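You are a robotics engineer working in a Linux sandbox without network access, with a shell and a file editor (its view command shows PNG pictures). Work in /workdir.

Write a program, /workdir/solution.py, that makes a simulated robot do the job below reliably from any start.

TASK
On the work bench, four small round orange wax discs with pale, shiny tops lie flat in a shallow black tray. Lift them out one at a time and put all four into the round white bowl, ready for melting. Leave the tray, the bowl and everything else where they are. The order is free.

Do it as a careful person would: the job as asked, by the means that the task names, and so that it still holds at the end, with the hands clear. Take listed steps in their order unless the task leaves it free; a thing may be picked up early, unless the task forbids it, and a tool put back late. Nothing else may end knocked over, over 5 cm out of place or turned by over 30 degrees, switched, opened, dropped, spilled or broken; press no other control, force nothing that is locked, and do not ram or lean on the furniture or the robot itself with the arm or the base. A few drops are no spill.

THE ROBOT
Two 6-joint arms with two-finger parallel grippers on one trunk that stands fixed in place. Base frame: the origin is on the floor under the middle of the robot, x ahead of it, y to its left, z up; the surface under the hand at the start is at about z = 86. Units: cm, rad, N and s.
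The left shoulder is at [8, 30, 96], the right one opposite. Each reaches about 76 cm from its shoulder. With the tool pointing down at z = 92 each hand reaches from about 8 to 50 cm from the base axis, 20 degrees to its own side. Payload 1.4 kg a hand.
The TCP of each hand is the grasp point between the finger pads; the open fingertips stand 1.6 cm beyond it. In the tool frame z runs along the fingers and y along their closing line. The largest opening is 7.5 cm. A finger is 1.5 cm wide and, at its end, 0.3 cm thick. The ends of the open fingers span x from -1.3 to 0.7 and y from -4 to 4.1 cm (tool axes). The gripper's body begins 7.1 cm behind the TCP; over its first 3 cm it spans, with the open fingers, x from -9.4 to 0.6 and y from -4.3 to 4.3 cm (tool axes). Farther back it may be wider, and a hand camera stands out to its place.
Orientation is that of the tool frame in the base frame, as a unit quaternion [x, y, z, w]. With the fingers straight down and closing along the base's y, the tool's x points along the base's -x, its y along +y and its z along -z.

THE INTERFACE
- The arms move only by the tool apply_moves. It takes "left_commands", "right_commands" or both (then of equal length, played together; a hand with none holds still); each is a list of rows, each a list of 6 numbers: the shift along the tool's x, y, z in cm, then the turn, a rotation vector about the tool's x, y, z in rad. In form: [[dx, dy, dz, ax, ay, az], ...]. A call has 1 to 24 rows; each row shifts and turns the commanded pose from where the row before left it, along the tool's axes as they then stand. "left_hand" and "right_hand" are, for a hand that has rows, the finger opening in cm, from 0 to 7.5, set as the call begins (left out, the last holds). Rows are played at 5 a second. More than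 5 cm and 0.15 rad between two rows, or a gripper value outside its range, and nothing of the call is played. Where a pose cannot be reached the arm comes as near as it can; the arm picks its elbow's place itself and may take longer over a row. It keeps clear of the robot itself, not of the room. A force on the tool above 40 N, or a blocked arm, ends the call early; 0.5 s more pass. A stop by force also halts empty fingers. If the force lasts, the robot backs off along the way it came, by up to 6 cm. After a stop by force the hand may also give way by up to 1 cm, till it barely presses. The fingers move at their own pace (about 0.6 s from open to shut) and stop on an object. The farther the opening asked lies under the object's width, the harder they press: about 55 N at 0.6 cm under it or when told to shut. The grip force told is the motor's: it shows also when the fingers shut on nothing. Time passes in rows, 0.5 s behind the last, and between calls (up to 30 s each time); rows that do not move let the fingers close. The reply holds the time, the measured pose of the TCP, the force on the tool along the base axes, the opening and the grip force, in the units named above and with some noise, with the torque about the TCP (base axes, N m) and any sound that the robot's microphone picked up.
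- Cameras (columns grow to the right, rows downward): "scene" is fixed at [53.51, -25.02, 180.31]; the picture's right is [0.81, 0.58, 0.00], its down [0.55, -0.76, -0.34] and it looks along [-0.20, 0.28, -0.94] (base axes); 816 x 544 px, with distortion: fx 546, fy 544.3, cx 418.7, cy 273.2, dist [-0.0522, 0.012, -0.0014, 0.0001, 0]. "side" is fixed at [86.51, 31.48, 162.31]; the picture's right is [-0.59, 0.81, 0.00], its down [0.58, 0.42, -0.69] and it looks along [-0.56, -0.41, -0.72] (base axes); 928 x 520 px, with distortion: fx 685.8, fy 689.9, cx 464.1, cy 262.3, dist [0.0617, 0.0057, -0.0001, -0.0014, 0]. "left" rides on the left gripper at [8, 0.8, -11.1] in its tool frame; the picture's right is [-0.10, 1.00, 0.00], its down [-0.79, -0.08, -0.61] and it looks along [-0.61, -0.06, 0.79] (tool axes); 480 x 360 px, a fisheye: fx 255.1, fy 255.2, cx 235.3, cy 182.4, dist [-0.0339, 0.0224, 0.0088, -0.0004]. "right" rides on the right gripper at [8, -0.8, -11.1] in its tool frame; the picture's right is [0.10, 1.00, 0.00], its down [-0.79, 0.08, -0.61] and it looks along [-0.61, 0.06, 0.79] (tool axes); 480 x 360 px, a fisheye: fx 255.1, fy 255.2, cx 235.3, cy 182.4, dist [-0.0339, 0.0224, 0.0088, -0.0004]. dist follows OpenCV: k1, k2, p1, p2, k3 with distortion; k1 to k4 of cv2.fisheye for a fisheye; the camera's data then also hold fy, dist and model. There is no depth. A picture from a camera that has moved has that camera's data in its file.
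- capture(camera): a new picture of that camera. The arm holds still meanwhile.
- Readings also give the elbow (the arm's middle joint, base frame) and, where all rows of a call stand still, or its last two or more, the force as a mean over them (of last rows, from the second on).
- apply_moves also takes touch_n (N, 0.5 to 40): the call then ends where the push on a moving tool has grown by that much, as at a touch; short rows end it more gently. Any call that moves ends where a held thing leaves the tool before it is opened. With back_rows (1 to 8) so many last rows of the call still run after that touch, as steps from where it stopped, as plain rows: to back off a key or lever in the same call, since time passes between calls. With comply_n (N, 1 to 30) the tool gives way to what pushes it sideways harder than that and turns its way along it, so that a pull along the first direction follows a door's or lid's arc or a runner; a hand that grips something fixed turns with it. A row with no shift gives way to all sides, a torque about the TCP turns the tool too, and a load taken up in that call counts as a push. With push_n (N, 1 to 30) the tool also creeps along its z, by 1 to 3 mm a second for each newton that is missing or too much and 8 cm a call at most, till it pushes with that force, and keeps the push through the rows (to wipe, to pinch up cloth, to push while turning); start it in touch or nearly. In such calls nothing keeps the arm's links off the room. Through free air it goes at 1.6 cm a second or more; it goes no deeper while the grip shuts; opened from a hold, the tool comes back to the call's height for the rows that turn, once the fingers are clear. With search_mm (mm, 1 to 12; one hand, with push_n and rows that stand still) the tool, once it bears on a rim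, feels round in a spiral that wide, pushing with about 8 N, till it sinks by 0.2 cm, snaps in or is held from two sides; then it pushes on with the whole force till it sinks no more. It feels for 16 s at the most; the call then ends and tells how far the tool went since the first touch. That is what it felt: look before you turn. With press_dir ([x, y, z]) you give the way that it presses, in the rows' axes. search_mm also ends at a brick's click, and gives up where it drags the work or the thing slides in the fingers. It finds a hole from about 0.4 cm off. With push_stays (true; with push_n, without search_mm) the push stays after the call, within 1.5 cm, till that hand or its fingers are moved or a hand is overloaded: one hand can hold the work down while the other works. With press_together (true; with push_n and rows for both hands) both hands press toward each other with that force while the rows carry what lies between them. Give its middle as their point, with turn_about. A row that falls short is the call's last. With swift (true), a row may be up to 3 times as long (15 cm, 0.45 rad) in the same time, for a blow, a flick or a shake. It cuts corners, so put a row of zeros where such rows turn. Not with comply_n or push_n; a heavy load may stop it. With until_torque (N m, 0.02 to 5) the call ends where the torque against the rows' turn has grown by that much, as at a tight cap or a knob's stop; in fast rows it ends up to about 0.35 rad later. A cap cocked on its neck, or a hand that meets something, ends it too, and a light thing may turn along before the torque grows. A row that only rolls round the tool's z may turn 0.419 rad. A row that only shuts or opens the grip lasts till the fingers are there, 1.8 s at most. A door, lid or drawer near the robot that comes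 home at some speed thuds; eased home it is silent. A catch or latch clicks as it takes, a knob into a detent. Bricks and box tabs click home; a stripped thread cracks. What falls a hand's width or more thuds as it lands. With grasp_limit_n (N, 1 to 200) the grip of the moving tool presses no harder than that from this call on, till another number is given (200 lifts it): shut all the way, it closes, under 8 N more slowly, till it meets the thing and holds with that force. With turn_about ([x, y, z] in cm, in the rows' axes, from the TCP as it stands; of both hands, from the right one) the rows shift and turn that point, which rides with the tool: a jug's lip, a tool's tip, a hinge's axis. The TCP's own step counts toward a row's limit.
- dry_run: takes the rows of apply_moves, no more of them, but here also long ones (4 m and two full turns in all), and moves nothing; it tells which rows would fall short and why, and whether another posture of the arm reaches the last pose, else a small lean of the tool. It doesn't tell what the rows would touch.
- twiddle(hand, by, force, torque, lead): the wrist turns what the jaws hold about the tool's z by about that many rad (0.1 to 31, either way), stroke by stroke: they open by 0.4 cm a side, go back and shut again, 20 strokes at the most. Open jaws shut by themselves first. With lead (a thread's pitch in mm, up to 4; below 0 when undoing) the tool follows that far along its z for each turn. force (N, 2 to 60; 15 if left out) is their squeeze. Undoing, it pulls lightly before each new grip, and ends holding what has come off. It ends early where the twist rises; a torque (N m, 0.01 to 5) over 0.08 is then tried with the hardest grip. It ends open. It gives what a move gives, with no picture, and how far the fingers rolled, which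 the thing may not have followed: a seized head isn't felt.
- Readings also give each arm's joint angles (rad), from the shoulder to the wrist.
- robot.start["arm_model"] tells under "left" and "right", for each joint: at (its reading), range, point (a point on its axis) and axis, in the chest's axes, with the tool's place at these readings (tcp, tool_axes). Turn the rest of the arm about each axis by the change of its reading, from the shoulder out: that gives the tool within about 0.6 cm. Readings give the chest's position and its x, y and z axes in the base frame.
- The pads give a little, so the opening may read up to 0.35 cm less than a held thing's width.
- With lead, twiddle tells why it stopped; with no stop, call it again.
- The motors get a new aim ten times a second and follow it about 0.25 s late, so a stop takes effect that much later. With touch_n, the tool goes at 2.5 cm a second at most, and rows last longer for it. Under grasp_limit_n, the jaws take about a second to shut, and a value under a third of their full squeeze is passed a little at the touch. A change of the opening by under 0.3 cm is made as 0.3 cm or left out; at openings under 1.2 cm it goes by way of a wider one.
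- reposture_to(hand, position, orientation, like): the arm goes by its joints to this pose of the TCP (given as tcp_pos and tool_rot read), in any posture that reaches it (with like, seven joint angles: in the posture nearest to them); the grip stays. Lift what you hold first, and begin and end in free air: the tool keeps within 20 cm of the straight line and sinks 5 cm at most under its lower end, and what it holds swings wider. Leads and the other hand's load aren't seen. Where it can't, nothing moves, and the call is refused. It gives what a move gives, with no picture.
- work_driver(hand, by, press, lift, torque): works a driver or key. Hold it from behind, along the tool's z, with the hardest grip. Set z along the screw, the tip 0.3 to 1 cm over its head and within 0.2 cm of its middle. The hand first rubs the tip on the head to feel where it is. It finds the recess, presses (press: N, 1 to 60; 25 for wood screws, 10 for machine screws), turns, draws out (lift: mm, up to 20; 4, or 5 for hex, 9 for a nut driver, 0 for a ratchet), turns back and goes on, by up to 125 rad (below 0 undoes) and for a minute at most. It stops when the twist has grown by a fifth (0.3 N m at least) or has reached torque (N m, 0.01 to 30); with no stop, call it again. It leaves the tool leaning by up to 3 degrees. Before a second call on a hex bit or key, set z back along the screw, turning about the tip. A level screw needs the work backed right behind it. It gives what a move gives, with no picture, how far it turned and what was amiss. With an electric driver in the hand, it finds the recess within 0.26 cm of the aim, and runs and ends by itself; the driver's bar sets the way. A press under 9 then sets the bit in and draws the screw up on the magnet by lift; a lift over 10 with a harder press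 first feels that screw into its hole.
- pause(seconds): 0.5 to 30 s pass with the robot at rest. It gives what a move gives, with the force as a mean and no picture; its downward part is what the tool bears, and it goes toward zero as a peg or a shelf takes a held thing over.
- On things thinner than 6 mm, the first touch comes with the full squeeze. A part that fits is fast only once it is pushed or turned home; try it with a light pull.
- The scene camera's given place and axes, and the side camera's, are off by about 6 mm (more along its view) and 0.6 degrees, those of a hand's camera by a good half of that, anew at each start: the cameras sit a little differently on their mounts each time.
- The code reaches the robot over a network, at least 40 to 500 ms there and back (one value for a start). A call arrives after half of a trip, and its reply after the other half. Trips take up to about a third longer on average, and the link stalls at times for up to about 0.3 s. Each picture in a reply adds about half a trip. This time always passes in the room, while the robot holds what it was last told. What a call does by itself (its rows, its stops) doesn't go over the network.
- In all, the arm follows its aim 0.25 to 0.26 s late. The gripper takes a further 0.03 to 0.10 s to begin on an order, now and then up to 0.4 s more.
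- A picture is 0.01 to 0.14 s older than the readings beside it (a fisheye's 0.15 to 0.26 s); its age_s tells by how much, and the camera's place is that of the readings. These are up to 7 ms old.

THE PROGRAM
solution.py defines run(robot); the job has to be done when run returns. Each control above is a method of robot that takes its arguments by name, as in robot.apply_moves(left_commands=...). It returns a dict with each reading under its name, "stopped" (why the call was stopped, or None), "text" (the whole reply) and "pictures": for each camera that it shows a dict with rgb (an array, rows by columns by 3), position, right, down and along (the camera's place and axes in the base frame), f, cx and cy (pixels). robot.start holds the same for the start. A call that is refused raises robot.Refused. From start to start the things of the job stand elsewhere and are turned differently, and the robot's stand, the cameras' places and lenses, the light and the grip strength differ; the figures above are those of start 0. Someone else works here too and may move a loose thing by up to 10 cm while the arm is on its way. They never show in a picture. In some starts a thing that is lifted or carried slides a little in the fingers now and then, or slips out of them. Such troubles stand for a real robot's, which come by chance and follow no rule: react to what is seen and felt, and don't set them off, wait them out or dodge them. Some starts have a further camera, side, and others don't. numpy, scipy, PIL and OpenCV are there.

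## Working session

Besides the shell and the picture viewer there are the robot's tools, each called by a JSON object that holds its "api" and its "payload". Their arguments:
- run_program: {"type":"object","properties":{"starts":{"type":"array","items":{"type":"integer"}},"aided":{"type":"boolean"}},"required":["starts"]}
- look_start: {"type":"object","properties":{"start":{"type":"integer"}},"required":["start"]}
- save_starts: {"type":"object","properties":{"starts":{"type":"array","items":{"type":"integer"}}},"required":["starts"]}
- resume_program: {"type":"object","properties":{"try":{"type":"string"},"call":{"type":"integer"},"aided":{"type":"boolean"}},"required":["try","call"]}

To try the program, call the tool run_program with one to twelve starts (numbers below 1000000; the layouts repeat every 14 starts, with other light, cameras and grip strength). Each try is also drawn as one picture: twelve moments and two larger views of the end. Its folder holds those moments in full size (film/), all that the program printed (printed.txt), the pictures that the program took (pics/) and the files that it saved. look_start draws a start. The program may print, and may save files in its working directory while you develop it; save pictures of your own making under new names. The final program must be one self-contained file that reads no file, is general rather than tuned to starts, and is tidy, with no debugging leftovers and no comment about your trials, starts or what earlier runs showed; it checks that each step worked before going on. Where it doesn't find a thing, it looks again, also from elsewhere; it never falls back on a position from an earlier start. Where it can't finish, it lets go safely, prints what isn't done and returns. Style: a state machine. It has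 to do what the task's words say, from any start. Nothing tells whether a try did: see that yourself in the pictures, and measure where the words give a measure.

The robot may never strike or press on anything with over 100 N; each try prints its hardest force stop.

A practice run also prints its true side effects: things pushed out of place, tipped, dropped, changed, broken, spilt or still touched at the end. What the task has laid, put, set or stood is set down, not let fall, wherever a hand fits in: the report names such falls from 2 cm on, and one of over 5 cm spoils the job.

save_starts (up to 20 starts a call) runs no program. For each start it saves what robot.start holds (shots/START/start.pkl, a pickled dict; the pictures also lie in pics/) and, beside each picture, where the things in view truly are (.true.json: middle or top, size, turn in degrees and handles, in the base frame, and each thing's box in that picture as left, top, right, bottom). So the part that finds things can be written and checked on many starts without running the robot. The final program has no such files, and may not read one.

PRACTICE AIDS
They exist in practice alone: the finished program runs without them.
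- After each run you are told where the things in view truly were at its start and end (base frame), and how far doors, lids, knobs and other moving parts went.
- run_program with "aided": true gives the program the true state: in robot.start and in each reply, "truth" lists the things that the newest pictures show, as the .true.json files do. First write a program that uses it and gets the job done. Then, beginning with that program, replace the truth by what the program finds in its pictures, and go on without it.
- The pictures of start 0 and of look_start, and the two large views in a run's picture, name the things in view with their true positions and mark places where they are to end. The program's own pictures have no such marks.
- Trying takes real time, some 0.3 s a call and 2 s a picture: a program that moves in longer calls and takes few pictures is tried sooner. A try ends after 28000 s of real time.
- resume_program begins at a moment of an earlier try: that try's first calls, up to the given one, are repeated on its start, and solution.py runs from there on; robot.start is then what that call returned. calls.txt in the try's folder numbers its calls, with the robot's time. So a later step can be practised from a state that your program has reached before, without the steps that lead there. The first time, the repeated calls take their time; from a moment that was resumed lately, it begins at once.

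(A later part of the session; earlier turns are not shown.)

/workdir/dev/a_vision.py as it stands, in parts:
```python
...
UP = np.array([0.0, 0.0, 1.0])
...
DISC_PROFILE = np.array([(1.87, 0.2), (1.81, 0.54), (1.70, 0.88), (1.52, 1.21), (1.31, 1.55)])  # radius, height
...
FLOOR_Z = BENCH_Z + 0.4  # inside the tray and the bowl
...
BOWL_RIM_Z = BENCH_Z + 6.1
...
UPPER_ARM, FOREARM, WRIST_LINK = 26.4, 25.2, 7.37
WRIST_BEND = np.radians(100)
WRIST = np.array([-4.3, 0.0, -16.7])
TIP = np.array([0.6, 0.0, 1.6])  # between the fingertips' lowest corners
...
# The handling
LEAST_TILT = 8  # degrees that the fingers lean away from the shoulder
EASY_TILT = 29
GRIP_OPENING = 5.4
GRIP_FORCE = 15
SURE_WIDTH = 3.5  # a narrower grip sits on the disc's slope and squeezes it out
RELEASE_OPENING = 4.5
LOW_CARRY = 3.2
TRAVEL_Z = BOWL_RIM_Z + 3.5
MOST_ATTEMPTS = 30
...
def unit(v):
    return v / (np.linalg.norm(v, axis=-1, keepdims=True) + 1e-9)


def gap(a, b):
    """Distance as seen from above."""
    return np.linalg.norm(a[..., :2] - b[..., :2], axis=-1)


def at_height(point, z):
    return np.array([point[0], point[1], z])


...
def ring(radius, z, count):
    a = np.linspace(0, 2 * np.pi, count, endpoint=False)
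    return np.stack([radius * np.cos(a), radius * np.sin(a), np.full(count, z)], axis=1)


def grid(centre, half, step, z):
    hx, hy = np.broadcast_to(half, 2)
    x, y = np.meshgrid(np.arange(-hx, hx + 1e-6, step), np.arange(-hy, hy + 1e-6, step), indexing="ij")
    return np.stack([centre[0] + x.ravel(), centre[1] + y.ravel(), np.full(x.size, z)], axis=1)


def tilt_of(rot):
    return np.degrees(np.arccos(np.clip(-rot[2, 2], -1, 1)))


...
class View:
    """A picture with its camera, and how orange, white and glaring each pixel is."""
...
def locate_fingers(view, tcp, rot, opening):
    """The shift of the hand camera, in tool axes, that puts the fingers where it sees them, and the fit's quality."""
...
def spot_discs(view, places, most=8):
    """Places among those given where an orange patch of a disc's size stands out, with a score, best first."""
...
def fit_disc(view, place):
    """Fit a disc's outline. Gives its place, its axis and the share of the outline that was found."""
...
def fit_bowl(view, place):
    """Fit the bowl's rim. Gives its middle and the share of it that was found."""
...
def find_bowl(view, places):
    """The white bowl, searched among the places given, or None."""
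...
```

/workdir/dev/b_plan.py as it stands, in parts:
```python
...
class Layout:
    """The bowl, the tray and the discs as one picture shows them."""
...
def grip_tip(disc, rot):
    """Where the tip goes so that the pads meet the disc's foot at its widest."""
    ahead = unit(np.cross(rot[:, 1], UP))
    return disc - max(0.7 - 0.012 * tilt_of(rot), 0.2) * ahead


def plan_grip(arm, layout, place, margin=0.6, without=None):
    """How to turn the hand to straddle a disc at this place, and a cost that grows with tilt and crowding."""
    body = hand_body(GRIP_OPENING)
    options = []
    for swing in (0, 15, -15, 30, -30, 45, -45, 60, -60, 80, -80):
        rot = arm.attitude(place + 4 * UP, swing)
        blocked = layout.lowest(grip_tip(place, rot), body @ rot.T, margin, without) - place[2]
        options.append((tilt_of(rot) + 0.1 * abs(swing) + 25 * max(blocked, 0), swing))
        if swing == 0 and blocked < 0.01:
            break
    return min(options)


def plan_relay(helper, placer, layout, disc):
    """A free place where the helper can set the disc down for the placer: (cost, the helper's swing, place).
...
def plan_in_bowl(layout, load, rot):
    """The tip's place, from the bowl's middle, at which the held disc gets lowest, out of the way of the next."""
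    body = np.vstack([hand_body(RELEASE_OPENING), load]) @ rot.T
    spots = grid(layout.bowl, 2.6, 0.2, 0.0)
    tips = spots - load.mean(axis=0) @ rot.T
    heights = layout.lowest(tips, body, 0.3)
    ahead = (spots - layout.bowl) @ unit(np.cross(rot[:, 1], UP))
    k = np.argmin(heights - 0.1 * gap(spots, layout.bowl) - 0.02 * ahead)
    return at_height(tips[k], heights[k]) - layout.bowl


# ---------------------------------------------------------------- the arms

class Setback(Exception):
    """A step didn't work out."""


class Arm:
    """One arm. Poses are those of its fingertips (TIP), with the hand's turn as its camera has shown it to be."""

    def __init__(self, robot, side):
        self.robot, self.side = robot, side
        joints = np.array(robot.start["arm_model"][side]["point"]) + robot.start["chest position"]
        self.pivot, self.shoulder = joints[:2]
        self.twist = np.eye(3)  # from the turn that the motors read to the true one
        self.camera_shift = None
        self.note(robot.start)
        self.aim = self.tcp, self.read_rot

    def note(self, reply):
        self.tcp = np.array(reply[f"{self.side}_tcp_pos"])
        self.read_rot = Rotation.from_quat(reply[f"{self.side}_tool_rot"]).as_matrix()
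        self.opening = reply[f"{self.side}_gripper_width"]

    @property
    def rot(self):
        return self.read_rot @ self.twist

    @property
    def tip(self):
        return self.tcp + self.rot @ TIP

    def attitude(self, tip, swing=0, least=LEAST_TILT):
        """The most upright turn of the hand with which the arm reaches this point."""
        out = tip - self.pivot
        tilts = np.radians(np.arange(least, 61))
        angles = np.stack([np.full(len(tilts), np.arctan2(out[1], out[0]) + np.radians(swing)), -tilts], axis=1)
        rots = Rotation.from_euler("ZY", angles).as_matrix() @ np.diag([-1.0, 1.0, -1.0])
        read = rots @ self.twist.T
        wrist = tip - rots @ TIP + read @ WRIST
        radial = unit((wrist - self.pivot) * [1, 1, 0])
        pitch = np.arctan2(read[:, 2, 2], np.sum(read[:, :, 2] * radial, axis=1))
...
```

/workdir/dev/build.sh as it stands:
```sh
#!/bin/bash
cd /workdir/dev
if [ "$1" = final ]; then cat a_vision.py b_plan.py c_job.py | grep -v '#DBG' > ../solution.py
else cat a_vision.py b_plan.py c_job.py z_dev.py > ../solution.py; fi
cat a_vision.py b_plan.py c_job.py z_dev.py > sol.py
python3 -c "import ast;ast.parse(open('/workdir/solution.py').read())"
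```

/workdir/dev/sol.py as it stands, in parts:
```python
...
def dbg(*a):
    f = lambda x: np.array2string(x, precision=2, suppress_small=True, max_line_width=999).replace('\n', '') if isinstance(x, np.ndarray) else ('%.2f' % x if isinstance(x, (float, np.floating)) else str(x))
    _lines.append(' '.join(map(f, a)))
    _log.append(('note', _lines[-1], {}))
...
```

```bash
cd /workdir && cat dev/c_job.py && cat dev/z_dev.py && cat dev/x_lag.py
```

```text
# ---------------------------------------------------------------- the job

class Job:
    """A state machine: each state is a method that returns the next one."""

    def __init__(self, robot):
        self.robot = robot
        self.arms = [Arm(robot, side) for side in ("left", "right")]
        self.cameras = [name for name in ("scene", "side") if name in robot.start["pictures"]]
        self.attempts = self.delivered = 0
        self.layout = None
        self.arm, self.disc, self.swing, self.relay = self.arms[0], None, 0, None
        self.offset = np.zeros(3)  # from a place in the layout to where the working arm finds it
        self.load = None  # the held disc's foot, from the tip, in tool axes

    def run(self):
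        state = self.prepare
        while state:
            dbg('STATE', state.__name__)  #DBG
            try:
                state = state()
            except Setback as setback:
                print(f"{state.__name__}: {setback}")
                state = self.withdraw

    def fixed_view(self, camera):
        return View(self.robot.capture(camera=camera)["pictures"][camera])

    def prepare(self):
        for arm in self.arms:
            arm.view(self.robot.start["pictures"][arm.side])
            arm.park()
        return self.survey

    def survey(self):
        for camera in self.cameras:
            layout = Layout(self.fixed_view(camera))
            dbg('survey', camera, layout.bowl, 'out', np.array(layout.outside), 'in', np.array(layout.inside))  #DBG
            if layout.outside:
                self.layout = layout
                return self.choose if self.attempts < MOST_ATTEMPTS else None
        print("delivered", self.delivered, "attempts", self.attempts)
        return None

    def choose(self):
        layout = self.layout
        placer, helper = sorted(self.arms, key=lambda arm: gap(arm.pivot, layout.bowl))
        self.attempts += 1
        grips = [(*plan_grip(placer, layout, disc, without=disc), disc) for disc in layout.outside]
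        cost, self.swing, self.disc = min(grips, key=lambda grip: grip[0])
        self.arm, self.relay = placer, None
        if cost > EASY_TILT:
            fetch_cost, swing = plan_grip(helper, layout, self.disc, without=self.disc)
            relay_cost, relay_swing, place = plan_relay(helper, placer, layout, self.disc)
            dbg('relay', cost, fetch_cost, relay_cost, place)  #DBG
            if max(fetch_cost, relay_cost) < cost - 4:
                self.arm, self.swing, self.relay = helper, swing, (place, relay_swing)
        dbg('choose', self.arm.side, self.disc, cost, self.swing, self.relay)  #DBG
        return self.approach

    def sight_disc(self, expected, within):
        arm = self.arm
        view = arm.view()
        spots = spot_discs(view, grid(expected, within + 1, 0.25, expected[2]))
        if spots:
            disc, axis, quality = fit_disc(view, min((spot for spot, _ in spots), key=lambda spot: gap(spot, expected)))
            dbg('disc', disc, 'd', disc - expected, 'axis', np.degrees(axis[:2]), 'q', quality)  #DBG
            if quality > 0.7 and axis[2] > np.cos(np.radians(9)):
                disc = arm.level(axis, disc)
            if quality > 0.5 and gap(disc, expected) < within:
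                return disc
        raise Setback("the disc is not where it was")

    def grip_attitude(self, disc):
        least = LEAST_TILT
        if self.relay:
            place, swing = self.relay
            least = max(least, tilt_of(self.arm.attitude(place + 4 * UP, swing)) - 4)
        return self.arm.attitude(disc + 4 * UP, self.swing, least)

    def approach(self):
        arm, disc = self.arm, self.disc
        above, hover = at_height(disc, TRAVEL_Z), disc + 4.5 * UP
        arm.go([(above, arm.attitude(above, self.swing))], pace=3.5, rest=0, opening=GRIP_OPENING)
        arm.go([(hover, self.grip_attitude(disc))], rest=2)
        disc = self.sight_disc(disc, 3.5)
        rot = self.grip_attitude(disc)
        for height in (2.0, 0.7):
            arm.nudge(grip_tip(disc, rot) + height * UP, rot, pace=0.7, rest=2)
            disc = self.sight_disc(disc, 1.2)
        self.offset = disc - self.disc
        arm.nudge(grip_tip(disc, rot) + 0.25 * UP, rot, pace=0.4)
        return self.grip

    def grip(self):
        arm, disc = self.arm, self.disc + self.offset
        arm.sink(disc[2], 0.4)
        dbg('down', arm.tip - grip_tip(disc, arm.rot))  #DBG
        arm.play([], rest=12, opening=0.0, grasp_limit_n=GRIP_FORCE)
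        dbg('GRIP', arm.side, 'tilt', tilt_of(arm.rot), 'rel', (disc - arm.tip) @ np.array([unit(np.cross(arm.rot[:, 1], UP)), arm.rot[:, 1], UP]).T, 'roll', np.degrees(arm.rot[2, 1]), 'w', arm.opening)  #DBG
        if arm.opening < SURE_WIDTH:
            raise Setback("no sure grip")
        self.load = (at_height(disc - arm.tip, 0) + ring(DISC_PROFILE[0, 0], 0.1, 16)) @ arm.rot
        self.load[:, 1] -= self.load[:, 1].mean()
        return self.lay_at_relay if self.relay else self.carry_to_bowl

    def lay_at_relay(self):
        arm = self.arm
        place, swing = self.relay
        place = place + self.offset
        rot = arm.attitude(place + 4 * UP, swing, max(LEAST_TILT, tilt_of(arm.rot) - 4))
        tip = at_height(place - rot @ self.load.mean(axis=0), place[2])
        lift = (LOW_CARRY + 1) * UP
        arm.go([(arm.tip + lift, arm.rot)], pace=0.8, rest=0)
        arm.go([(tip + lift, rot)], pace=2.0, rest=0)
        arm.go([(tip + 1.5 * UP, rot)], pace=0.8)
        arm.nudge(tip + 0.5 * UP, rot, pace=0.5)
        arm.sink(tip[2], 0.6)
        dbg('down', arm.tip - tip)  #DBG
        return self.withdraw

    def carry_to_bowl(self):
        arm = self.arm
        bowl = find_bowl(self.fixed_view(self.cameras[0]), grid(self.layout.bowl, 12, 0.8, BOWL_RIM_Z))
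        self.bowl = (self.layout.bowl if bowl is None else bowl) + self.offset
        lifted = arm.tip + (LOW_CARRY + 1) * UP
        above = self.bowl + 2.5 * UP
        least = min(tilt_of(arm.rot), 16)
        arm.go([(lifted, arm.rot)], pace=0.8, rest=0)
        away = unit((lifted - above) * [1, 1, 0])
        far = gap(lifted, above)
        beside = at_height(above + min(far, 15) * away, lifted[2])
        risen = above + min(far, 13) * away
        arm.go([(p, arm.attitude(p, least=least)) for p in (beside, risen, above)], pace=2.0, rest=2)
        return self.lay_in_bowl

    def lay_in_bowl(self):
        arm = self.arm
        least = min(tilt_of(arm.rot), 16)
        for _ in range(3):
            bowl = find_bowl(arm.view(), grid(self.bowl, 12, 0.8, self.bowl[2]))
            if bowl is None:
                raise Setback("the bowl is not where it was")
            moved, self.bowl = gap(bowl, self.bowl), bowl
            if moved < 2.5:
                break
            arm.go([(bowl + 2.5 * UP, arm.attitude(bowl + 2.5 * UP, least=least))], pace=2.0, rest=2)
        rot = arm.attitude(bowl - 3 * UP + 2 * unit((bowl - arm.pivot) * [1, 1, 0]), least=least)
        tip = bowl + plan_in_bowl(self.layout, self.load, rot)
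        dbg('spot', tip - bowl + [0, 0, 5.7])  #DBG
        arm.go([(tip + 2.3 * UP, rot)], pace=1.0)
        arm.nudge(tip + 0.9 * UP, rot, pace=0.5)
        arm.sink(tip[2], -0.3)
        dbg('down', arm.tip - tip)  #DBG
        self.delivered += 1
        return self.withdraw

    def withdraw(self):
        arm = self.arm
        if arm.opening < RELEASE_OPENING - 0.2:
            arm.play([], rest=4, opening=RELEASE_OPENING)
        arm.park()
        return self.survey


def run(robot):
    Job(robot).run()


_lines = []
def dbg(*a):
    f = lambda x: np.array2string(x, precision=2, suppress_small=True, max_line_width=999).replace('\n', '') if isinstance(x, np.ndarray) else ('%.2f' % x if isinstance(x, (float, np.floating)) else str(x))
    _lines.append(' '.join(map(f, a)))
    _log.append(('note', _lines[-1], {}))
_log = []
_run = run
def run(robot):
    import pickle, traceback
    def slim(r):
        r = dict(r); t = r.pop('text', '')
        for l in t.split('\n'):
            if 'sound' in l.lower() or 'heard' in l.lower() or 'thud' in l.lower(): dbg('SOUND', l)
        if 'truth' in r:
            r['truth'] = [o for o in r['truth'] if o['name'] in ('wax disc', 'washing bowl', 'makeup tray')]
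            if r.get('pictures'):
                dbg('   truth', *[o['name'][:4] + str(o['centre']).replace(' ', '') + ('t%d' % o['tilt'] if o['tilt'] else '') + ('y%d' % o['yaw'] if o['name'][0] == 'm' else '') for o in sorted(r['truth'], key=lambda o: o['name'])])
        r['pictures'] = {c: {**p, 'rgb': cv2.imencode('.png', p['rgb'])[1]} for c, p in r.get('pictures', {}).items()}
        return r
    def strip(r):
        return {k: v for k, v in r.items() if k != 'truth'}
    class P:
        start = strip(robot.start)
        Refused = robot.Refused
        def __getattr__(s, n):
            def f(**kw):
                r = getattr(robot, n)(**kw)
                _log.append((n, kw, slim(r)))
                return strip(r)
            return f
    _log.append(('start', {}, slim(robot.start)))
    try:
        _run(P())
    except Exception:
        print(traceback.format_exc())
    finally:
        pickle.dump(_log, open('log.pkl', 'wb'))
        open('trace.txt', 'w').write('\n'.join(_lines) + '\n')


def run(robot):
    arm = Arm(robot, 'right')
    r = robot.apply_moves(right_commands=[[0, 0, -2, 0, 0, 0]] * 8)
    print(r['text'][:900]); print(r.keys(), r['stopped'])
    r = robot.apply_moves(right_commands=[[0, 0, 1, 0, 0, 0]] * 3)
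    print(r['right_tcp_pos'], r['text'][:200])
    arm.note(r); arm.aim = arm.tcp, arm.read_rot
    def glide(tip, rate):
        d = tip - arm.tip
        radial = unit((tip - arm.pivot) * [1, 1, 0])
        a = np.radians(d @ radial / 0.42 + rate * d[2])
        arm.nudge(tip, Rotation.from_rotvec(np.cross(radial, UP) * a).as_matrix() @ arm.rot, pace=0.7)
        dbg('   miss', arm.tip - tip)
    for p in ([56., -18, 100.], [48., -20, 100.]):
      for rate in (0.45, 0.7):
        p = np.array(p)
        h = np.array([36., -35, 99.])
        arm.go([(h, arm.attitude(h))], pace=3.5, rest=0)
        dbg('==', p, rate)
        arm.go([(p, arm.attitude(p))], pace=3.5, rest=0)
        glide(p - [0, 0, 4.5], rate)
        glide(p - [-0.8, .3, 7], rate)
        glide(p - [-0.6, .2, 8.3], rate)
        for k in range(4): glide(arm.tip - 0.25 * UP, rate)
        glide(p - [-0.6, .2, 4], rate)
        arm.go([(p, arm.attitude(p))], pace=1.5, rest=0)
```

```bash
cd /workdir && ls runs runs/*006*/ | head -60; cat dev/logs2.py dev/t_grips.py dev/t_in.py dev/mont.py dev/t_plan.py
```

```text
runs:
002_start0
003_start0
004_start0
004_start12
004_start15
006_start0
006_start12
006_start15
007_start0
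008_start0

runs/006_start0/:
calls.txt
film
film.png
log.pkl
pics
printed.txt
solution.py
trace.txt

runs/006_start12/:
calls.txt
film
film.png
log.pkl
pics
printed.txt
solution.py
trace.txt

runs/006_start15/:
calls.txt
film
film.png
log.pkl
pics
printed.txt
solution.py
trace.txt
import pickle, cv2, numpy as np
def load(run):
    L=pickle.load(open(f'/workdir/runs/{run}/log.pkl','rb'))
    out=[];tag='start';last=None
    for i,(n,kw,r) in enumerate(L):
        if n=='note':
            if kw.startswith('STATE'): tag=kw[6:]
            continue
        if 'clock' in r: last=r
        for c,p in r.get('pictures',{}).items():
            p=dict(p); p['rgb']=cv2.imdecode(p['rgb'],1)
            after=[k for m,k,_ in L[i+1:i+8] if m=='note']
            out.append(dict(tag=tag,cam=c,pic=p,read=last,truth=r.get('truth'),after=after))
    return out
def things(p,name): return [np.array(o['centre']) for o in p['truth'] or [] if o['name']==name]
def crop(p,v,point,half,size):
    u=v.project(point); h=int(half*v.pixels_per_cm(point))
    M=np.array([[size/(2*h),0,size/2-u[0]*size/(2*h)],[0,size/(2*h),size/2-u[1]*size/(2*h)]])
    return cv2.warpAffine(np.ascontiguousarray(p['pic']['rgb'][...,::-1]),M,(size,size),flags=cv2.INTER_CUBIC),M
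import sys,re
for r in sys.argv[1:]:
    L=[l.rstrip() for l in open(f'../runs/{r}/trace.txt') if 'truth' not in l]
    print(r)
    for i,l in enumerate(L):
        if l=='STATE grip':
            j=i
            while not L[j].startswith('down') and not (j>i and L[j].startswith('STATE')): j+=1
            if not L[j].startswith('down'): continue
            f=lambda s,k:[float(x) for x in re.search(k+r' \[([^\]]*)\]',s).group(1).split()]
            lags=[f(x,'lag')[2] for x in L[i-1:j] if x.startswith('mv')]
            c=L[j+1]; b=L[j-1]
            nxt=[x for x in L[j+2:j+14] if x.startswith('mv')]
            k=next((n for n,x in enumerate(L[j+2:]) if x=='STATE withdraw'),0)
            lost=[x for x in L[j+1:j+2+k] if 'held thing' in x]
            ws=[re.search(r' w (\S+)',x).group(1) for x in L[j+1:j+2+k] if x.startswith('mv')]
            print(c[3],'tilt',re.search(r'tilt (\S+)',b).group(1),L[j],'lags',lags,'close d',[round(p-q,2) for p,q in zip(f(c,'tip'),f(b,'tip'))],'w',' '.join(ws[:4]),'LOST' if lost else '')
from sol import *
from logs2 import *
from mont import mont
ims=[];lab=[]
for run in ('006_start0','006_start12','006_start15','004_start12'):
    seen=set()
    for p in load(run):
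        B=things(p,'washing bowl')
        if not B: continue
        n=sum(gap(d,B[0])<6 for d in things(p,'wax disc'))
        key=(p['cam'],n)
        if n and key not in seen and (p['cam'] in('scene','side') or p['tag']=='lay_in_bowl'):
            seen.add(key); v=View(p['pic']); ims.append(crop(p,v,B[0]-2*UP,8,200)[0]); lab.append(run[9:]+p['cam'][:2]+str(n))
mont(ims,'m0.png',8,1,lab)
import cv2, numpy as np, sys
def mont(files, out, cols=3, scale=1.0, labels=None):
    ims=[cv2.imread(f) if isinstance(f,str) else f for f in files]
    h=max(i.shape[0] for i in ims); w=max(i.shape[1] for i in ims)
    rows=(len(ims)+cols-1)//cols
    M=np.zeros((rows*h,cols*w,3),np.uint8)
    for k,i in enumerate(ims):
        i=i.copy()
        cv2.putText(i,str(labels[k]) if labels else str(k),(5,22),0,0.7,(0,255,255),2)
        M[k//cols*h:k//cols*h+i.shape[0],k%cols*w:k%cols*w+i.shape[1]]=i
    if scale!=1: M=cv2.resize(M,None,fx=scale,fy=scale,interpolation=cv2.INTER_AREA)
    cv2.imwrite(out,M)
from sol import *
import sol,pickle,time,sys
np.set_printoptions(precision=2,suppress=True,linewidth=200)
for s in range(14):
    st=pickle.load(open(f'../shots/{s}/start.pkl','rb'))
    class Rb: start=st
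    j=Job(Rb()); t=time.time()
    j.layout=L=Layout(View(st['pictures']['scene'])); t1=time.time()-t
    out=[]
    while L.outside:
        t=time.time(); j.choose()
        if j.relay:
            c=plan_grip(j.arm,L,j.disc,without=j.disc)[0]
            out.append('R%d>(%.0f,%.0f,%s)s%d c%d'%(c,*(j.relay[0]-L.tray[0])[:2],'bench' if j.relay[0][2]<86.2 else 'tray',j.relay[1],plan_grip(j.arm,L,j.relay[0],without=j.disc)[0]))
            L.outside=[d for d in L.outside if d is not j.disc]+[j.relay[0]]
        else:
            out.append('L%d s%d'%(plan_grip(j.arm,L,j.disc,without=j.disc)[0],j.swing)); L.outside=[d for d in L.outside if d is not j.disc]
        if len(out)>10: break
    print(s,round(t1,1),out)
```

```bash
cd /workdir && for d in runs/*006*/ runs/006*/*/; do if [ -f $d/trace.txt ]; then echo == $d; grep -E "^(survey|spot)" $d/trace.txt | cut -c1-260 | awk '/^spot/{print prev; print} /^survey/{prev=$0}' ; fi; done
```

```text
== runs/006_start0/
survey scene [45.7  11.16 92.12] out [[ 55.   -22.12  86.4 ] [ 54.88 -12.25  86.4 ] [ 48.88 -12.25  86.4 ] [ 49.   -22.12  86.4 ]] in []
spot [ 1.86 -1.13  0.67]
survey scene [45.7  11.16 92.13] out [[ 55.   -22.12  86.4 ] [ 49.   -22.25  86.4 ] [ 48.25  -9.25  86.4 ]] in [[47.75  9.81 86.4 ]]
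spot [-2.93  1.16  0.53]
survey scene [45.71 11.16 92.13] out [[ 55.   -22.12  86.4 ] [ 47.75 -10.38  86.4 ]] in [[44.56 12.61 86.4 ] [47.96  9.81 86.4 ]]
spot [-1.27  1.62  1.27]
survey scene [45.7  11.16 92.13] out [[48.38 -8.75 86.4 ]] in [[44.75 12.81 86.4 ] [47.95  9.81 86.4 ]]
spot [-0.88  1.73  1.22]
== runs/006_start12/
survey scene [55.34 21.13 92.04] out [[ 60.62 -16.75  86.4 ] [ 54.62 -16.75  86.4 ] [ 62.38  -7.25  86.4 ] [ 48.5    5.38  86.  ]] in []
spot [ 1.72 -0.51  0.08]
survey scene [55.36 21.13 92.03] out [[ 53.88  -4.    86.4 ] [ 60.62 -16.88  86.4 ] [ 62.38  -7.25  86.4 ]] in [[57.61 20.18 86.4 ]]
spot [-2.9   0.86  0.55]
survey scene [55.36 21.13 92.03] out [[66.75 -8.12 86.4 ] [49.5   3.25 86.  ]] in [[53.41 21.58 86.4 ] [57.61 20.18 86.4 ]]
spot [ 1.87 -0.94  1.17]
survey scene [55.35 21.13 92.03] out [[49.    3.62 86.  ]] in [[53.2  21.78 86.4 ] [57.6  20.38 86.4 ]]
spot [ 1.75 -0.72  1.18]
== runs/006_start15/
survey scene [46.82 17.29 92.05] out [[ 56.   -17.62  86.4 ] [ 50.   -17.62  86.4 ] [ 56.12  -7.75  86.4 ] [ 49.5   -5.38  86.4 ]] in []
spot [ 1.68 -0.89  0.53]
survey scene [46.82 17.29 92.05] out [[ 56.12 -17.75  86.4 ] [ 56.88  -3.5   86.4 ] [ 50.25  -5.25  86.4 ]] in [[48.67 16.34 86.4 ]]
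spot [-3.02  1.15  0.6 ]
survey scene [46.82 17.29 92.05] out [[ 56.12 -17.75  86.4 ] [ 56.88  -3.5   86.4 ]] in [[48.67 16.34 86.4 ] [44.67 18.34 86.4 ]]
spot [ 2.49 -1.03  1.21]
survey scene [46.82 17.29 92.05] out [[50.12 -5.62 86.4 ]] in [[44.67 18.34 86.4 ] [49.27 16.34 86.4 ]]
spot [-1.79  0.86  1.2 ]
```

View /workdir/start0/pics/000_scene.png

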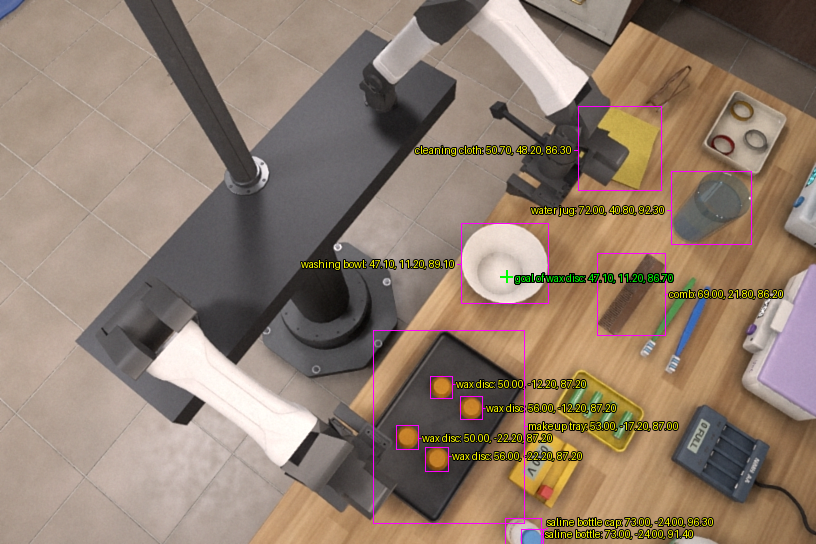

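```bash
cd /workdir/dev && cp a_vision.py old/a_vision_1.py && cp b_plan.py old/b_plan_1.py && cp c_job.py old/c_job_1.py && python3 - <<'EOF'
import re
a=open('a_vision.py').read()
a=a.replace('''LEAST_TILT = 8  # degrees that the fingers lean away from the shoulder
EASY_TILT = 29
''','''LEAST_LEAN = 8  # degrees that the fingers lean away from the shoulder
EASY_LEAN = 29
LEAN_AHEAD, LEAN_UP = 2.4, 0.7  # degrees of lean for each cm of a glide
''')
a=a.replace('''def tilt_of(rot):
    return np.degrees(np.arccos(np.clip(-rot[2, 2], -1, 1)))
''','''def ahead_of(rot):
    """The level direction across the hand's closing line, toward which the fingers lean."""
    return unit(np.cross(rot[:, 1], UP))


def lean_of(rot):
    return np.degrees(np.arctan2(rot[:, 2] @ ahead_of(rot), -rot[2, 2]))
''')
open('a_vision.py','w').write(a)

b=open('b_plan.py').read()
b=b.replace('tilt_of','lean_of').replace('LEAST_TILT','LEAST_LEAN').replace('EASY_TILT','EASY_LEAN')
b=b.replace('''    ahead = unit(np.cross(rot[:, 1], UP))
    return disc - max(0.7 - 0.012 * lean_of(rot), 0.2) * ahead''','''    return disc - max(0.7 - 0.012 * lean_of(rot), 0.2) * ahead_of(rot)''')
b=b.replace("a cost that grows with tilt and crowding","a cost that grows with lean and crowding")
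b=b.replace('''    ahead = (spots - layout.bowl) @ unit(np.cross(rot[:, 1], UP))
''','''    ahead = (spots - layout.bowl) @ ahead_of(rot)
''')
i=b.index('# ---------------------------------------------------------------- the arms')
b=b[:i]+'''# ---------------------------------------------------------------- the arms

class Setback(Exception):
    """A step didn't work out."""


class Arm:
    """One arm. Poses are those of its fingertips (TIP), with the hand's turn as its camera has shown it to be."""

    def __init__(self, robot, side):
        self.robot, self.side = robot, side
        joints = np.array(robot.start["arm_model"][side]["point"]) + robot.start["chest position"]
        self.pivot, self.shoulder = joints[:2]
        self.twist = np.eye(3)  # from the turn that the motors read to the true one
        self.camera_shift = None
        self.note(robot.start)
        self.aim = self.tcp, self.read_rot

    def note(self, reply):
        self.tcp = np.array(reply[f"{self.side}_tcp_pos"])
        self.read_rot = Rotation.from_quat(reply[f"{self.side}_tool_rot"]).as_matrix()
        self.opening = reply[f"{self.side}_gripper_width"]

    @property
    def rot(self):
        return self.read_rot @ self.twist

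    @property
    def tip(self):
        return self.tcp + self.rot @ TIP

    @property
    def swing(self):
        """Degrees by which the hand is turned from facing straight away from the shoulder."""
        out, ahead = self.tip - self.pivot, ahead_of(self.rot)
        return np.degrees(np.arctan2(np.cross(out, ahead)[2], out @ ahead))

    @property
    def holding(self):
        return 2 * DISC_PROFILE[-1, 0] < self.opening < RELEASE_OPENING - 0.4

    def attitude(self, tip, swing=0, least=LEAST_LEAN):
        """The most upright turn of the hand with which the arm reaches this point."""
        out = tip - self.pivot
        leans = np.radians(np.arange(min(least, 60), 61))
        angles = np.stack([np.full(len(leans), np.arctan2(out[1], out[0]) + np.radians(swing)), -leans], axis=1)
        rots = Rotation.from_euler("ZY", angles).as_matrix() @ np.diag([-1.0, 1.0, -1.0])
        read = rots @ self.twist.T
        wrist = tip - rots @ TIP + read @ WRIST
        radial = unit((wrist - self.pivot) * [1, 1, 0])
        pitch = np.arctan2(read[:, 2, 2], np.sum(read[:, :, 2] * radial, axis=1))
        far = gap(wrist, self.pivot) - gap(self.shoulder, self.pivot) - WRIST_LINK * np.cos(pitch)
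        high = wrist[:, 2] - self.shoulder[2] - WRIST_LINK * np.sin(pitch)
        span = np.hypot(far, high)
        sag = np.arccos(np.clip((span**2 + FOREARM**2 - UPPER_ARM**2) / (2 * span * FOREARM), -1, 1))
        reached = (span < UPPER_ARM + FOREARM - 0.7) & (np.arctan2(high, far) - sag - pitch < WRIST_BEND)
        return rots[reached.argmax() if reached.any() else -1]

    def pose_over(self, place, height, swing=0, least=LEAST_LEAN):
        """The pose over a place from which a glide ends there as upright as the reach allows."""
        lean = lean_of(self.attitude(place + 4 * UP, swing, least)) + LEAN_UP * height
        return place + height * UP, self.attitude(place + height * UP, swing, lean)

    def leaning_to(self, tip):
        """The turn at a point nearby that keeps the shoulder from reversing, and so its friction steady."""
        lean = lean_of(self.rot) + (tip - self.tip) @ (LEAN_AHEAD * ahead_of(self.rot) + LEAN_UP * UP)
        return self.attitude(tip, self.swing, max(lean, 0))

    def play(self, aims, pace=1.0, rest=1, opening=None, **options):
        """Lead the commanded pose through these poses of the TCP, at so many cm a row."""
        tcp, rot = self.aim
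        rows, path = [], []
        for goal, goal_rot in aims:
            turn = Rotation.from_matrix(rot.T @ goal_rot).as_rotvec()
            count = int(max(1, np.ceil(np.linalg.norm(goal - tcp) / pace), np.ceil(np.linalg.norm(turn) / 0.08)))
            shift = (goal - tcp) / count
            for _ in range(count):
                rows.append(np.r_[rot.T @ shift, turn / count].tolist())
                tcp, rot = tcp + shift, rot @ Rotation.from_rotvec(turn / count).as_matrix()
                path.append((tcp, rot))
        rows += [[0.0] * 6] * rest
        path += [(tcp, rot)] * rest
        if opening is not None:
            options[f"{self.side}_hand"] = opening
        for k in range(0, len(rows), 24):
            reply = self.robot.apply_moves(**{f"{self.side}_commands": rows[k:k + 24]}, **options)
            self.note(reply)
            self.aim = path[k:k + 24][-1]
            short = "out of reach" in reply["text"]
            dbg('mv', self.side[0], reply['clock'], 'tip', self.tip, 'lag', self.tcp - self.aim[0], 'tilt', lean_of(self.rot), 'w', self.opening, reply[f'{self.side}_grasp_force'], 'F', np.array(reply[f'{self.side}_wrist_force']), 'SHORT' if short else '', reply['stopped'] or '')  #DBG
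            if reply["stopped"] or short or np.linalg.norm(self.tcp - self.aim[0]) > 4:
                self.aim = self.tcp, self.read_rot  # the robot goes on from where it has got to
                if reply["stopped"]:
                    raise Setback(reply["stopped"])
                return

    def go(self, *poses, **options):
        """Pass through these poses (tip, turn), to within the joints' friction."""
        self.play([(tip - rot @ TIP, rot @ self.twist.T) for tip, rot in poses], **options)

    def glide(self, tip):
        """A short move by just what is missing to this point, which cancels the friction's lag."""
        (tcp, aim_rot), rot = self.aim, self.leaning_to(tip)
        self.play([(tcp + tip - rot @ TIP - self.tcp, aim_rot @ self.read_rot.T @ rot @ self.twist.T)], pace=0.7, rest=2)

    def lower(self, tip):
        """Glide down to this point in short steps, or till something bears the hand."""
        push = 0.0
        while push < 0.5 and self.tip[2] > tip[2] + 0.15:
            goal = at_height(tip, max(self.tip[2] - 0.7, tip[2]))
            self.glide(goal)
            push = max(push + self.tip[2] - goal[2], 0.0)

    def lift(self, z, **options):
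        if self.tip[2] < z - 1:
            tip = at_height(self.tip, z)
            self.go((tip, self.leaning_to(tip)), rest=0, **options)

    def park(self):
        """Straight up, then out of the fixed cameras' sight."""
        home = at_height(self.pivot + [24, 10 * np.sign(self.pivot[1]), 0], TRAVEL_Z + 2)
        self.lift(TRAVEL_Z, pace=1.2)
        if gap(self.tip, home) > 2:
            self.go((home, self.attitude(home, least=15)), pace=3.5)

    def view(self, picture=None):
        view = View(picture or self.robot.capture(camera=self.side)["pictures"][self.side])
        if self.camera_shift is None:
            shift, quality = locate_fingers(view, self.tcp, self.read_rot, self.opening)
            dbg('fingers', self.side, shift, quality)  #DBG
            if quality > 0.75:
                self.camera_shift = shift
        turn = self.rot @ self.read_rot.T
        view.origin = self.tcp + turn @ (view.origin - self.tcp)
        view.axes = view.axes @ turn.T
        if self.camera_shift is not None:
            view.origin += self.rot @ self.camera_shift
        return view

    def level(self, axis, point):
        """Take this axis, as just seen, to be upright; gives where a point seen with it then lies."""
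        turn = Rotation.from_rotvec(np.cross(axis, UP)).as_matrix()
        self.twist = self.read_rot.T @ turn @ self.rot
        return self.tcp + turn @ (point - self.tcp)
'''
open('b_plan.py','w').write(b)
EOF
cat > c_job.py <<'EOF'


# ---------------------------------------------------------------- the job

class Job:
    """A state machine: each state is a method that returns the next one."""

    def __init__(self, robot):
        self.robot = robot
        self.arms = [Arm(robot, side) for side in ("left", "right")]
        self.cameras = [name for name in ("scene", "side") if name in robot.start["pictures"]]
        self.attempts = self.delivered = 0
        self.layout = None
        self.arm, self.disc, self.swing, self.relay = self.arms[0], None, 0, None
        self.offset = np.zeros(3)  # from a place in the layout to where the working arm finds it
        self.bowl = None  # where the working arm finds the bowl
        self.load = None  # points of the held disc's foot, from the tip, in tool axes

    def run(self):
        state = self.prepare
        while state:
            dbg('STATE', state.__name__)  #DBG
            try:
                state = state()
            except Setback as setback:
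                print(f"{state.__name__}: {setback}")
                state = self.withdraw

    def fixed_view(self, camera):
        return View(self.robot.capture(camera=camera)["pictures"][camera])

    def prepare(self):
        for arm in self.arms:
            arm.view(self.robot.start["pictures"][arm.side])
            arm.park()
        return self.survey

    def survey(self):
        for camera in self.cameras:
            layout = Layout(self.fixed_view(camera))
            dbg('survey', camera, layout.bowl, 'out', np.array(layout.outside), 'in', np.array(layout.inside))  #DBG
            if layout.outside:
                self.layout = layout
                return self.choose if self.attempts < MOST_ATTEMPTS else None
        print("delivered", self.delivered, "attempts", self.attempts)
        return None

    def choose(self):
        layout = self.layout
        placer, helper = sorted(self.arms, key=lambda arm: gap(arm.pivot, layout.bowl))
        self.attempts += 1
        grips = [(*plan_grip(placer, layout, disc, without=disc), disc) for disc in layout.outside]
        cost, self.swing, self.disc = min(grips, key=lambda grip: grip[0])
        self.arm, self.relay = placer, None
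        if cost > EASY_LEAN:
            fetch_cost, swing = plan_grip(helper, layout, self.disc, without=self.disc)
            relay_cost, relay_swing, place = plan_relay(helper, placer, layout, self.disc)
            dbg('relay', cost, fetch_cost, relay_cost, place)  #DBG
            if max(fetch_cost, relay_cost) < cost - 4:
                self.arm, self.swing, self.relay = helper, swing, (place, relay_swing)
        dbg('choose', self.arm.side, self.disc, cost, self.swing, self.relay)  #DBG
        return self.approach

    def sight_disc(self, expected, within):
        arm = self.arm
        view = arm.view()
        spots = spot_discs(view, grid(expected, within + 1, 0.25, expected[2]))
        if spots:
            disc, axis, quality = fit_disc(view, min((spot for spot, _ in spots), key=lambda spot: gap(spot, expected)))
            dbg('disc', disc, 'd', disc - expected, 'axis', np.degrees(axis[:2]), 'q', quality)  #DBG
            if quality > 0.7 and axis[2] > np.cos(np.radians(9)):
                disc = arm.level(axis, disc)
            if quality > 0.5 and gap(disc, expected) < within:
                return disc
        raise Setback("the disc is not where it was")

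    def approach(self):
        arm, disc = self.arm, self.disc
        arm.go(arm.pose_over(disc, TRAVEL_Z - disc[2], self.swing), pace=3.5, opening=GRIP_OPENING)
        for height, within in ((4.3, 3.5), (2.0, 1.2), (0.7, 1.2)):
            arm.glide(grip_tip(disc, arm.rot) + height * UP)
            disc = self.sight_disc(disc, within)
        self.offset = disc - self.disc
        return self.grip

    def grip(self):
        arm, disc = self.arm, self.disc + self.offset
        arm.lower(grip_tip(disc, arm.rot) - 0.6 * UP)
        dbg('down', arm.tip - grip_tip(disc, arm.rot))  #DBG
        arm.play([], rest=12, opening=0.0, grasp_limit_n=GRIP_FORCE)
        dbg('GRIP', arm.side, 'tilt', lean_of(arm.rot), 'rel', (disc - arm.tip) @ np.array([ahead_of(arm.rot), arm.rot[:, 1], UP]).T, 'roll', np.degrees(arm.rot[2, 1]), 'w', arm.opening)  #DBG
        if arm.opening < SURE_WIDTH:
            raise Setback("no sure grip")
        foot = np.vstack([ring(DISC_PROFILE[0, 0], 0, 16), ring(1.0, 0, 8)])
        self.load = (at_height(disc - arm.tip, 0) + foot) @ arm.rot
        self.load[:, 1] -= self.load[:, 1].mean()
        return self.lay_at_relay if self.relay else self.carry_to_bowl

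    def lay_at_relay(self):
        arm = self.arm
        place, swing = self.relay
        place, least = place + self.offset, max(LEAST_LEAN, lean_of(arm.rot) - 8)
        load = self.load @ arm.attitude(place + 4 * UP, swing, least).T
        tip = place - at_height(load.mean(axis=0), load[:, 2].min())
        arm.lift(arm.tip[2] + LOW_CARRY + 1, pace=0.8)
        arm.go(arm.pose_over(tip, LOW_CARRY + 1, swing, least), pace=2.0)
        arm.glide(tip + 1.2 * UP)
        arm.lower(tip + 0.1 * UP)
        dbg('down', arm.tip - tip)  #DBG
        return self.withdraw

    def carry_to_bowl(self):
        arm = self.arm
        bowl = find_bowl(self.fixed_view(self.cameras[0]), grid(self.layout.bowl, 12, 0.8, BOWL_RIM_Z))
        self.bowl = (self.layout.bowl if bowl is None else bowl) + self.offset
        self.least = min(lean_of(arm.rot), 14)
        low = arm.tip[2] + LOW_CARRY + 1
        arm.lift(low, pace=0.8)
        above, rot = self.pose_over_bowl()
        away, far = unit((arm.tip - above) * [1, 1, 0]), gap(arm.tip, above)
        way = at_height(above + min(far, 15) * away, low), above + min(far, 13) * away
        arm.go(*[(tip, arm.attitude(tip, least=lean_of(rot))) for tip in way], (above, rot), pace=2.0, rest=2)
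        return self.lay_in_bowl

    def pose_over_bowl(self):
        depth = BOWL_RIM_Z - FLOOR_Z
        return self.arm.pose_over(self.bowl - depth * UP, depth + 2.5, least=self.least)

    def lay_in_bowl(self):
        arm = self.arm
        for _ in range(3):
            bowl = find_bowl(arm.view(), grid(self.bowl, 12, 0.8, self.bowl[2]))
            if bowl is None:
                raise Setback("the bowl is not where it was")
            moved, self.bowl = gap(bowl, self.bowl), bowl
            if moved < 2.5:
                break
            arm.go(self.pose_over_bowl(), pace=2.0, rest=2)
        tip = bowl - (BOWL_RIM_Z - FLOOR_Z) * UP
        for _ in range(2):
            tip = bowl + plan_in_bowl(self.layout, self.load, arm.leaning_to(tip))
        dbg('spot', tip - bowl + [0, 0, 5.7], lean_of(arm.leaning_to(tip)))  #DBG
        arm.glide(tip + 2.8 * UP)
        dbg('low', fit_bowl(arm.view(), bowl), bowl)  #DBG
        arm.glide(tip + 1.4 * UP)
        arm.lower(tip + 0.1 * UP)
        dbg('down', arm.tip - tip)  #DBG
        self.delivered += 1
        return self.withdraw

    def withdraw(self):
        arm = self.arm
        if arm.opening < RELEASE_OPENING - 0.2:
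            arm.play([], rest=4, opening=RELEASE_OPENING)
        arm.park()
        return self.survey


def run(robot):
    Job(robot).run()
EOF
sed -i 's/^from sol import \*/from sol import */' t_plan.py; ./build.sh && python3 t_plan.py
```

```text
0 1.4 ['R7>(-4,8,tray)s0 c8', 'L28 s0', 'R18>(-4,8,tray)s0 c8', 'L28 s0', 'R7>(-4,8,tray)s0 c8', 'L28 s0', 'R13>(-4,8,tray)s15 c8', 'L28 s0']
1 1.3 ['R11>(-3,8,tray)s15 c13', 'L28 s0', 'R22>(-3,8,tray)s15 c13', 'L28 s0', 'R7>(-3,8,tray)s15 c13', 'L28 s0', 'R16>(-3,8,tray)s15 c13', 'L28 s0']
2 1.1 ['R16>(-8,19,bench)s0 c20', 'L20 s0', 'R12>(-8,19,bench)s0 c20', 'L20 s0', 'R28>(-8,19,bench)s0 c20', 'L20 s0', 'R24>(-8,19,bench)s0 c20', 'L20 s0']
3 0.9 ['L22 s0', 'R16>(-4,8,tray)s0 c8', 'L16 s0', 'R7>(-3,8,tray)s15 c9', 'L17 s0', 'R9>(-3,8,tray)s15 c9', 'L17 s0']
4 0.7 ['L21 s0', 'R15>(-3,8,tray)s0 c7', 'L16 s0', 'R7>(-4,8,tray)s0 c7', 'L15 s0', 'R8>(-4,8,tray)s0 c7', 'L15 s0']
5 1.1 ['L14 s0', 'L24 s0', 'L28 s0', 'R14>(-4,6,tray)s0 c13', 'L13 s0']
6 1.2 ['L29 s0', 'R21>(-3,8,tray)s0 c12', 'L25 s0', 'R7>(-3,8,tray)s0 c12', 'L25 s0', 'R15>(-3,8,tray)s0 c12', 'L25 s0']
7 1.2 ['L27 s0', 'R22>(-3,8,tray)s0 c13', 'L22 s0', 'R7>(-3,8,tray)s0 c13', 'L22 s0', 'R14>(-3,8,tray)s0 c13', 'L22 s0']
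8 1.1 ['R13>(-3,8,tray)s0 c15', 'L25 s0', 'R24>(-3,8,tray)s0 c15', 'L24 s0', 'R7>(-3,8,tray)s0 c15', 'L25 s0', 'R18>(-3,8,tray)s0 c15', 'L25 s0']
9 1.0 ['L22 s0', 'R13>(-3,8,tray)s0 c7', 'L17 s0', 'R7>(-3,8,tray)s15 c7', 'L17 s0', 'R7>(-3,8,tray)s15 c7', 'L17 s0']
10 1.1 ['L8 s0', 'L17 s0', 'L23 s0', 'R7>(-1,8,tray)s0 c7', 'L7 s0']
11 1.2 ['L22 s0', 'R16>(-3,8,tray)s15 c8', 'L17 s0', 'R7>(-3,8,tray)s15 c8', 'L17 s0', 'R8>(-3,8,tray)s15 c8', 'L17 s0']
12 1.2 ['R21>(-9,18,bench)s0 c24', 'L10 s0', 'R33>(-9,18,bench)s0 c24', 'L10 s0', 'R14>(-9,18,bench)s0 c24', 'L10 s0', 'R26>(-9,18,bench)s0 c24', 'L10 s0']
13 1.1 ['L7 s0', 'L15 s0', 'L21 s0', 'R7>(-2,6,tray)s0 c7', 'L7 s0']
```

```bash
cd /workdir && dev/build.sh && grep -c "def glide" solution.py
```

```text
1
```

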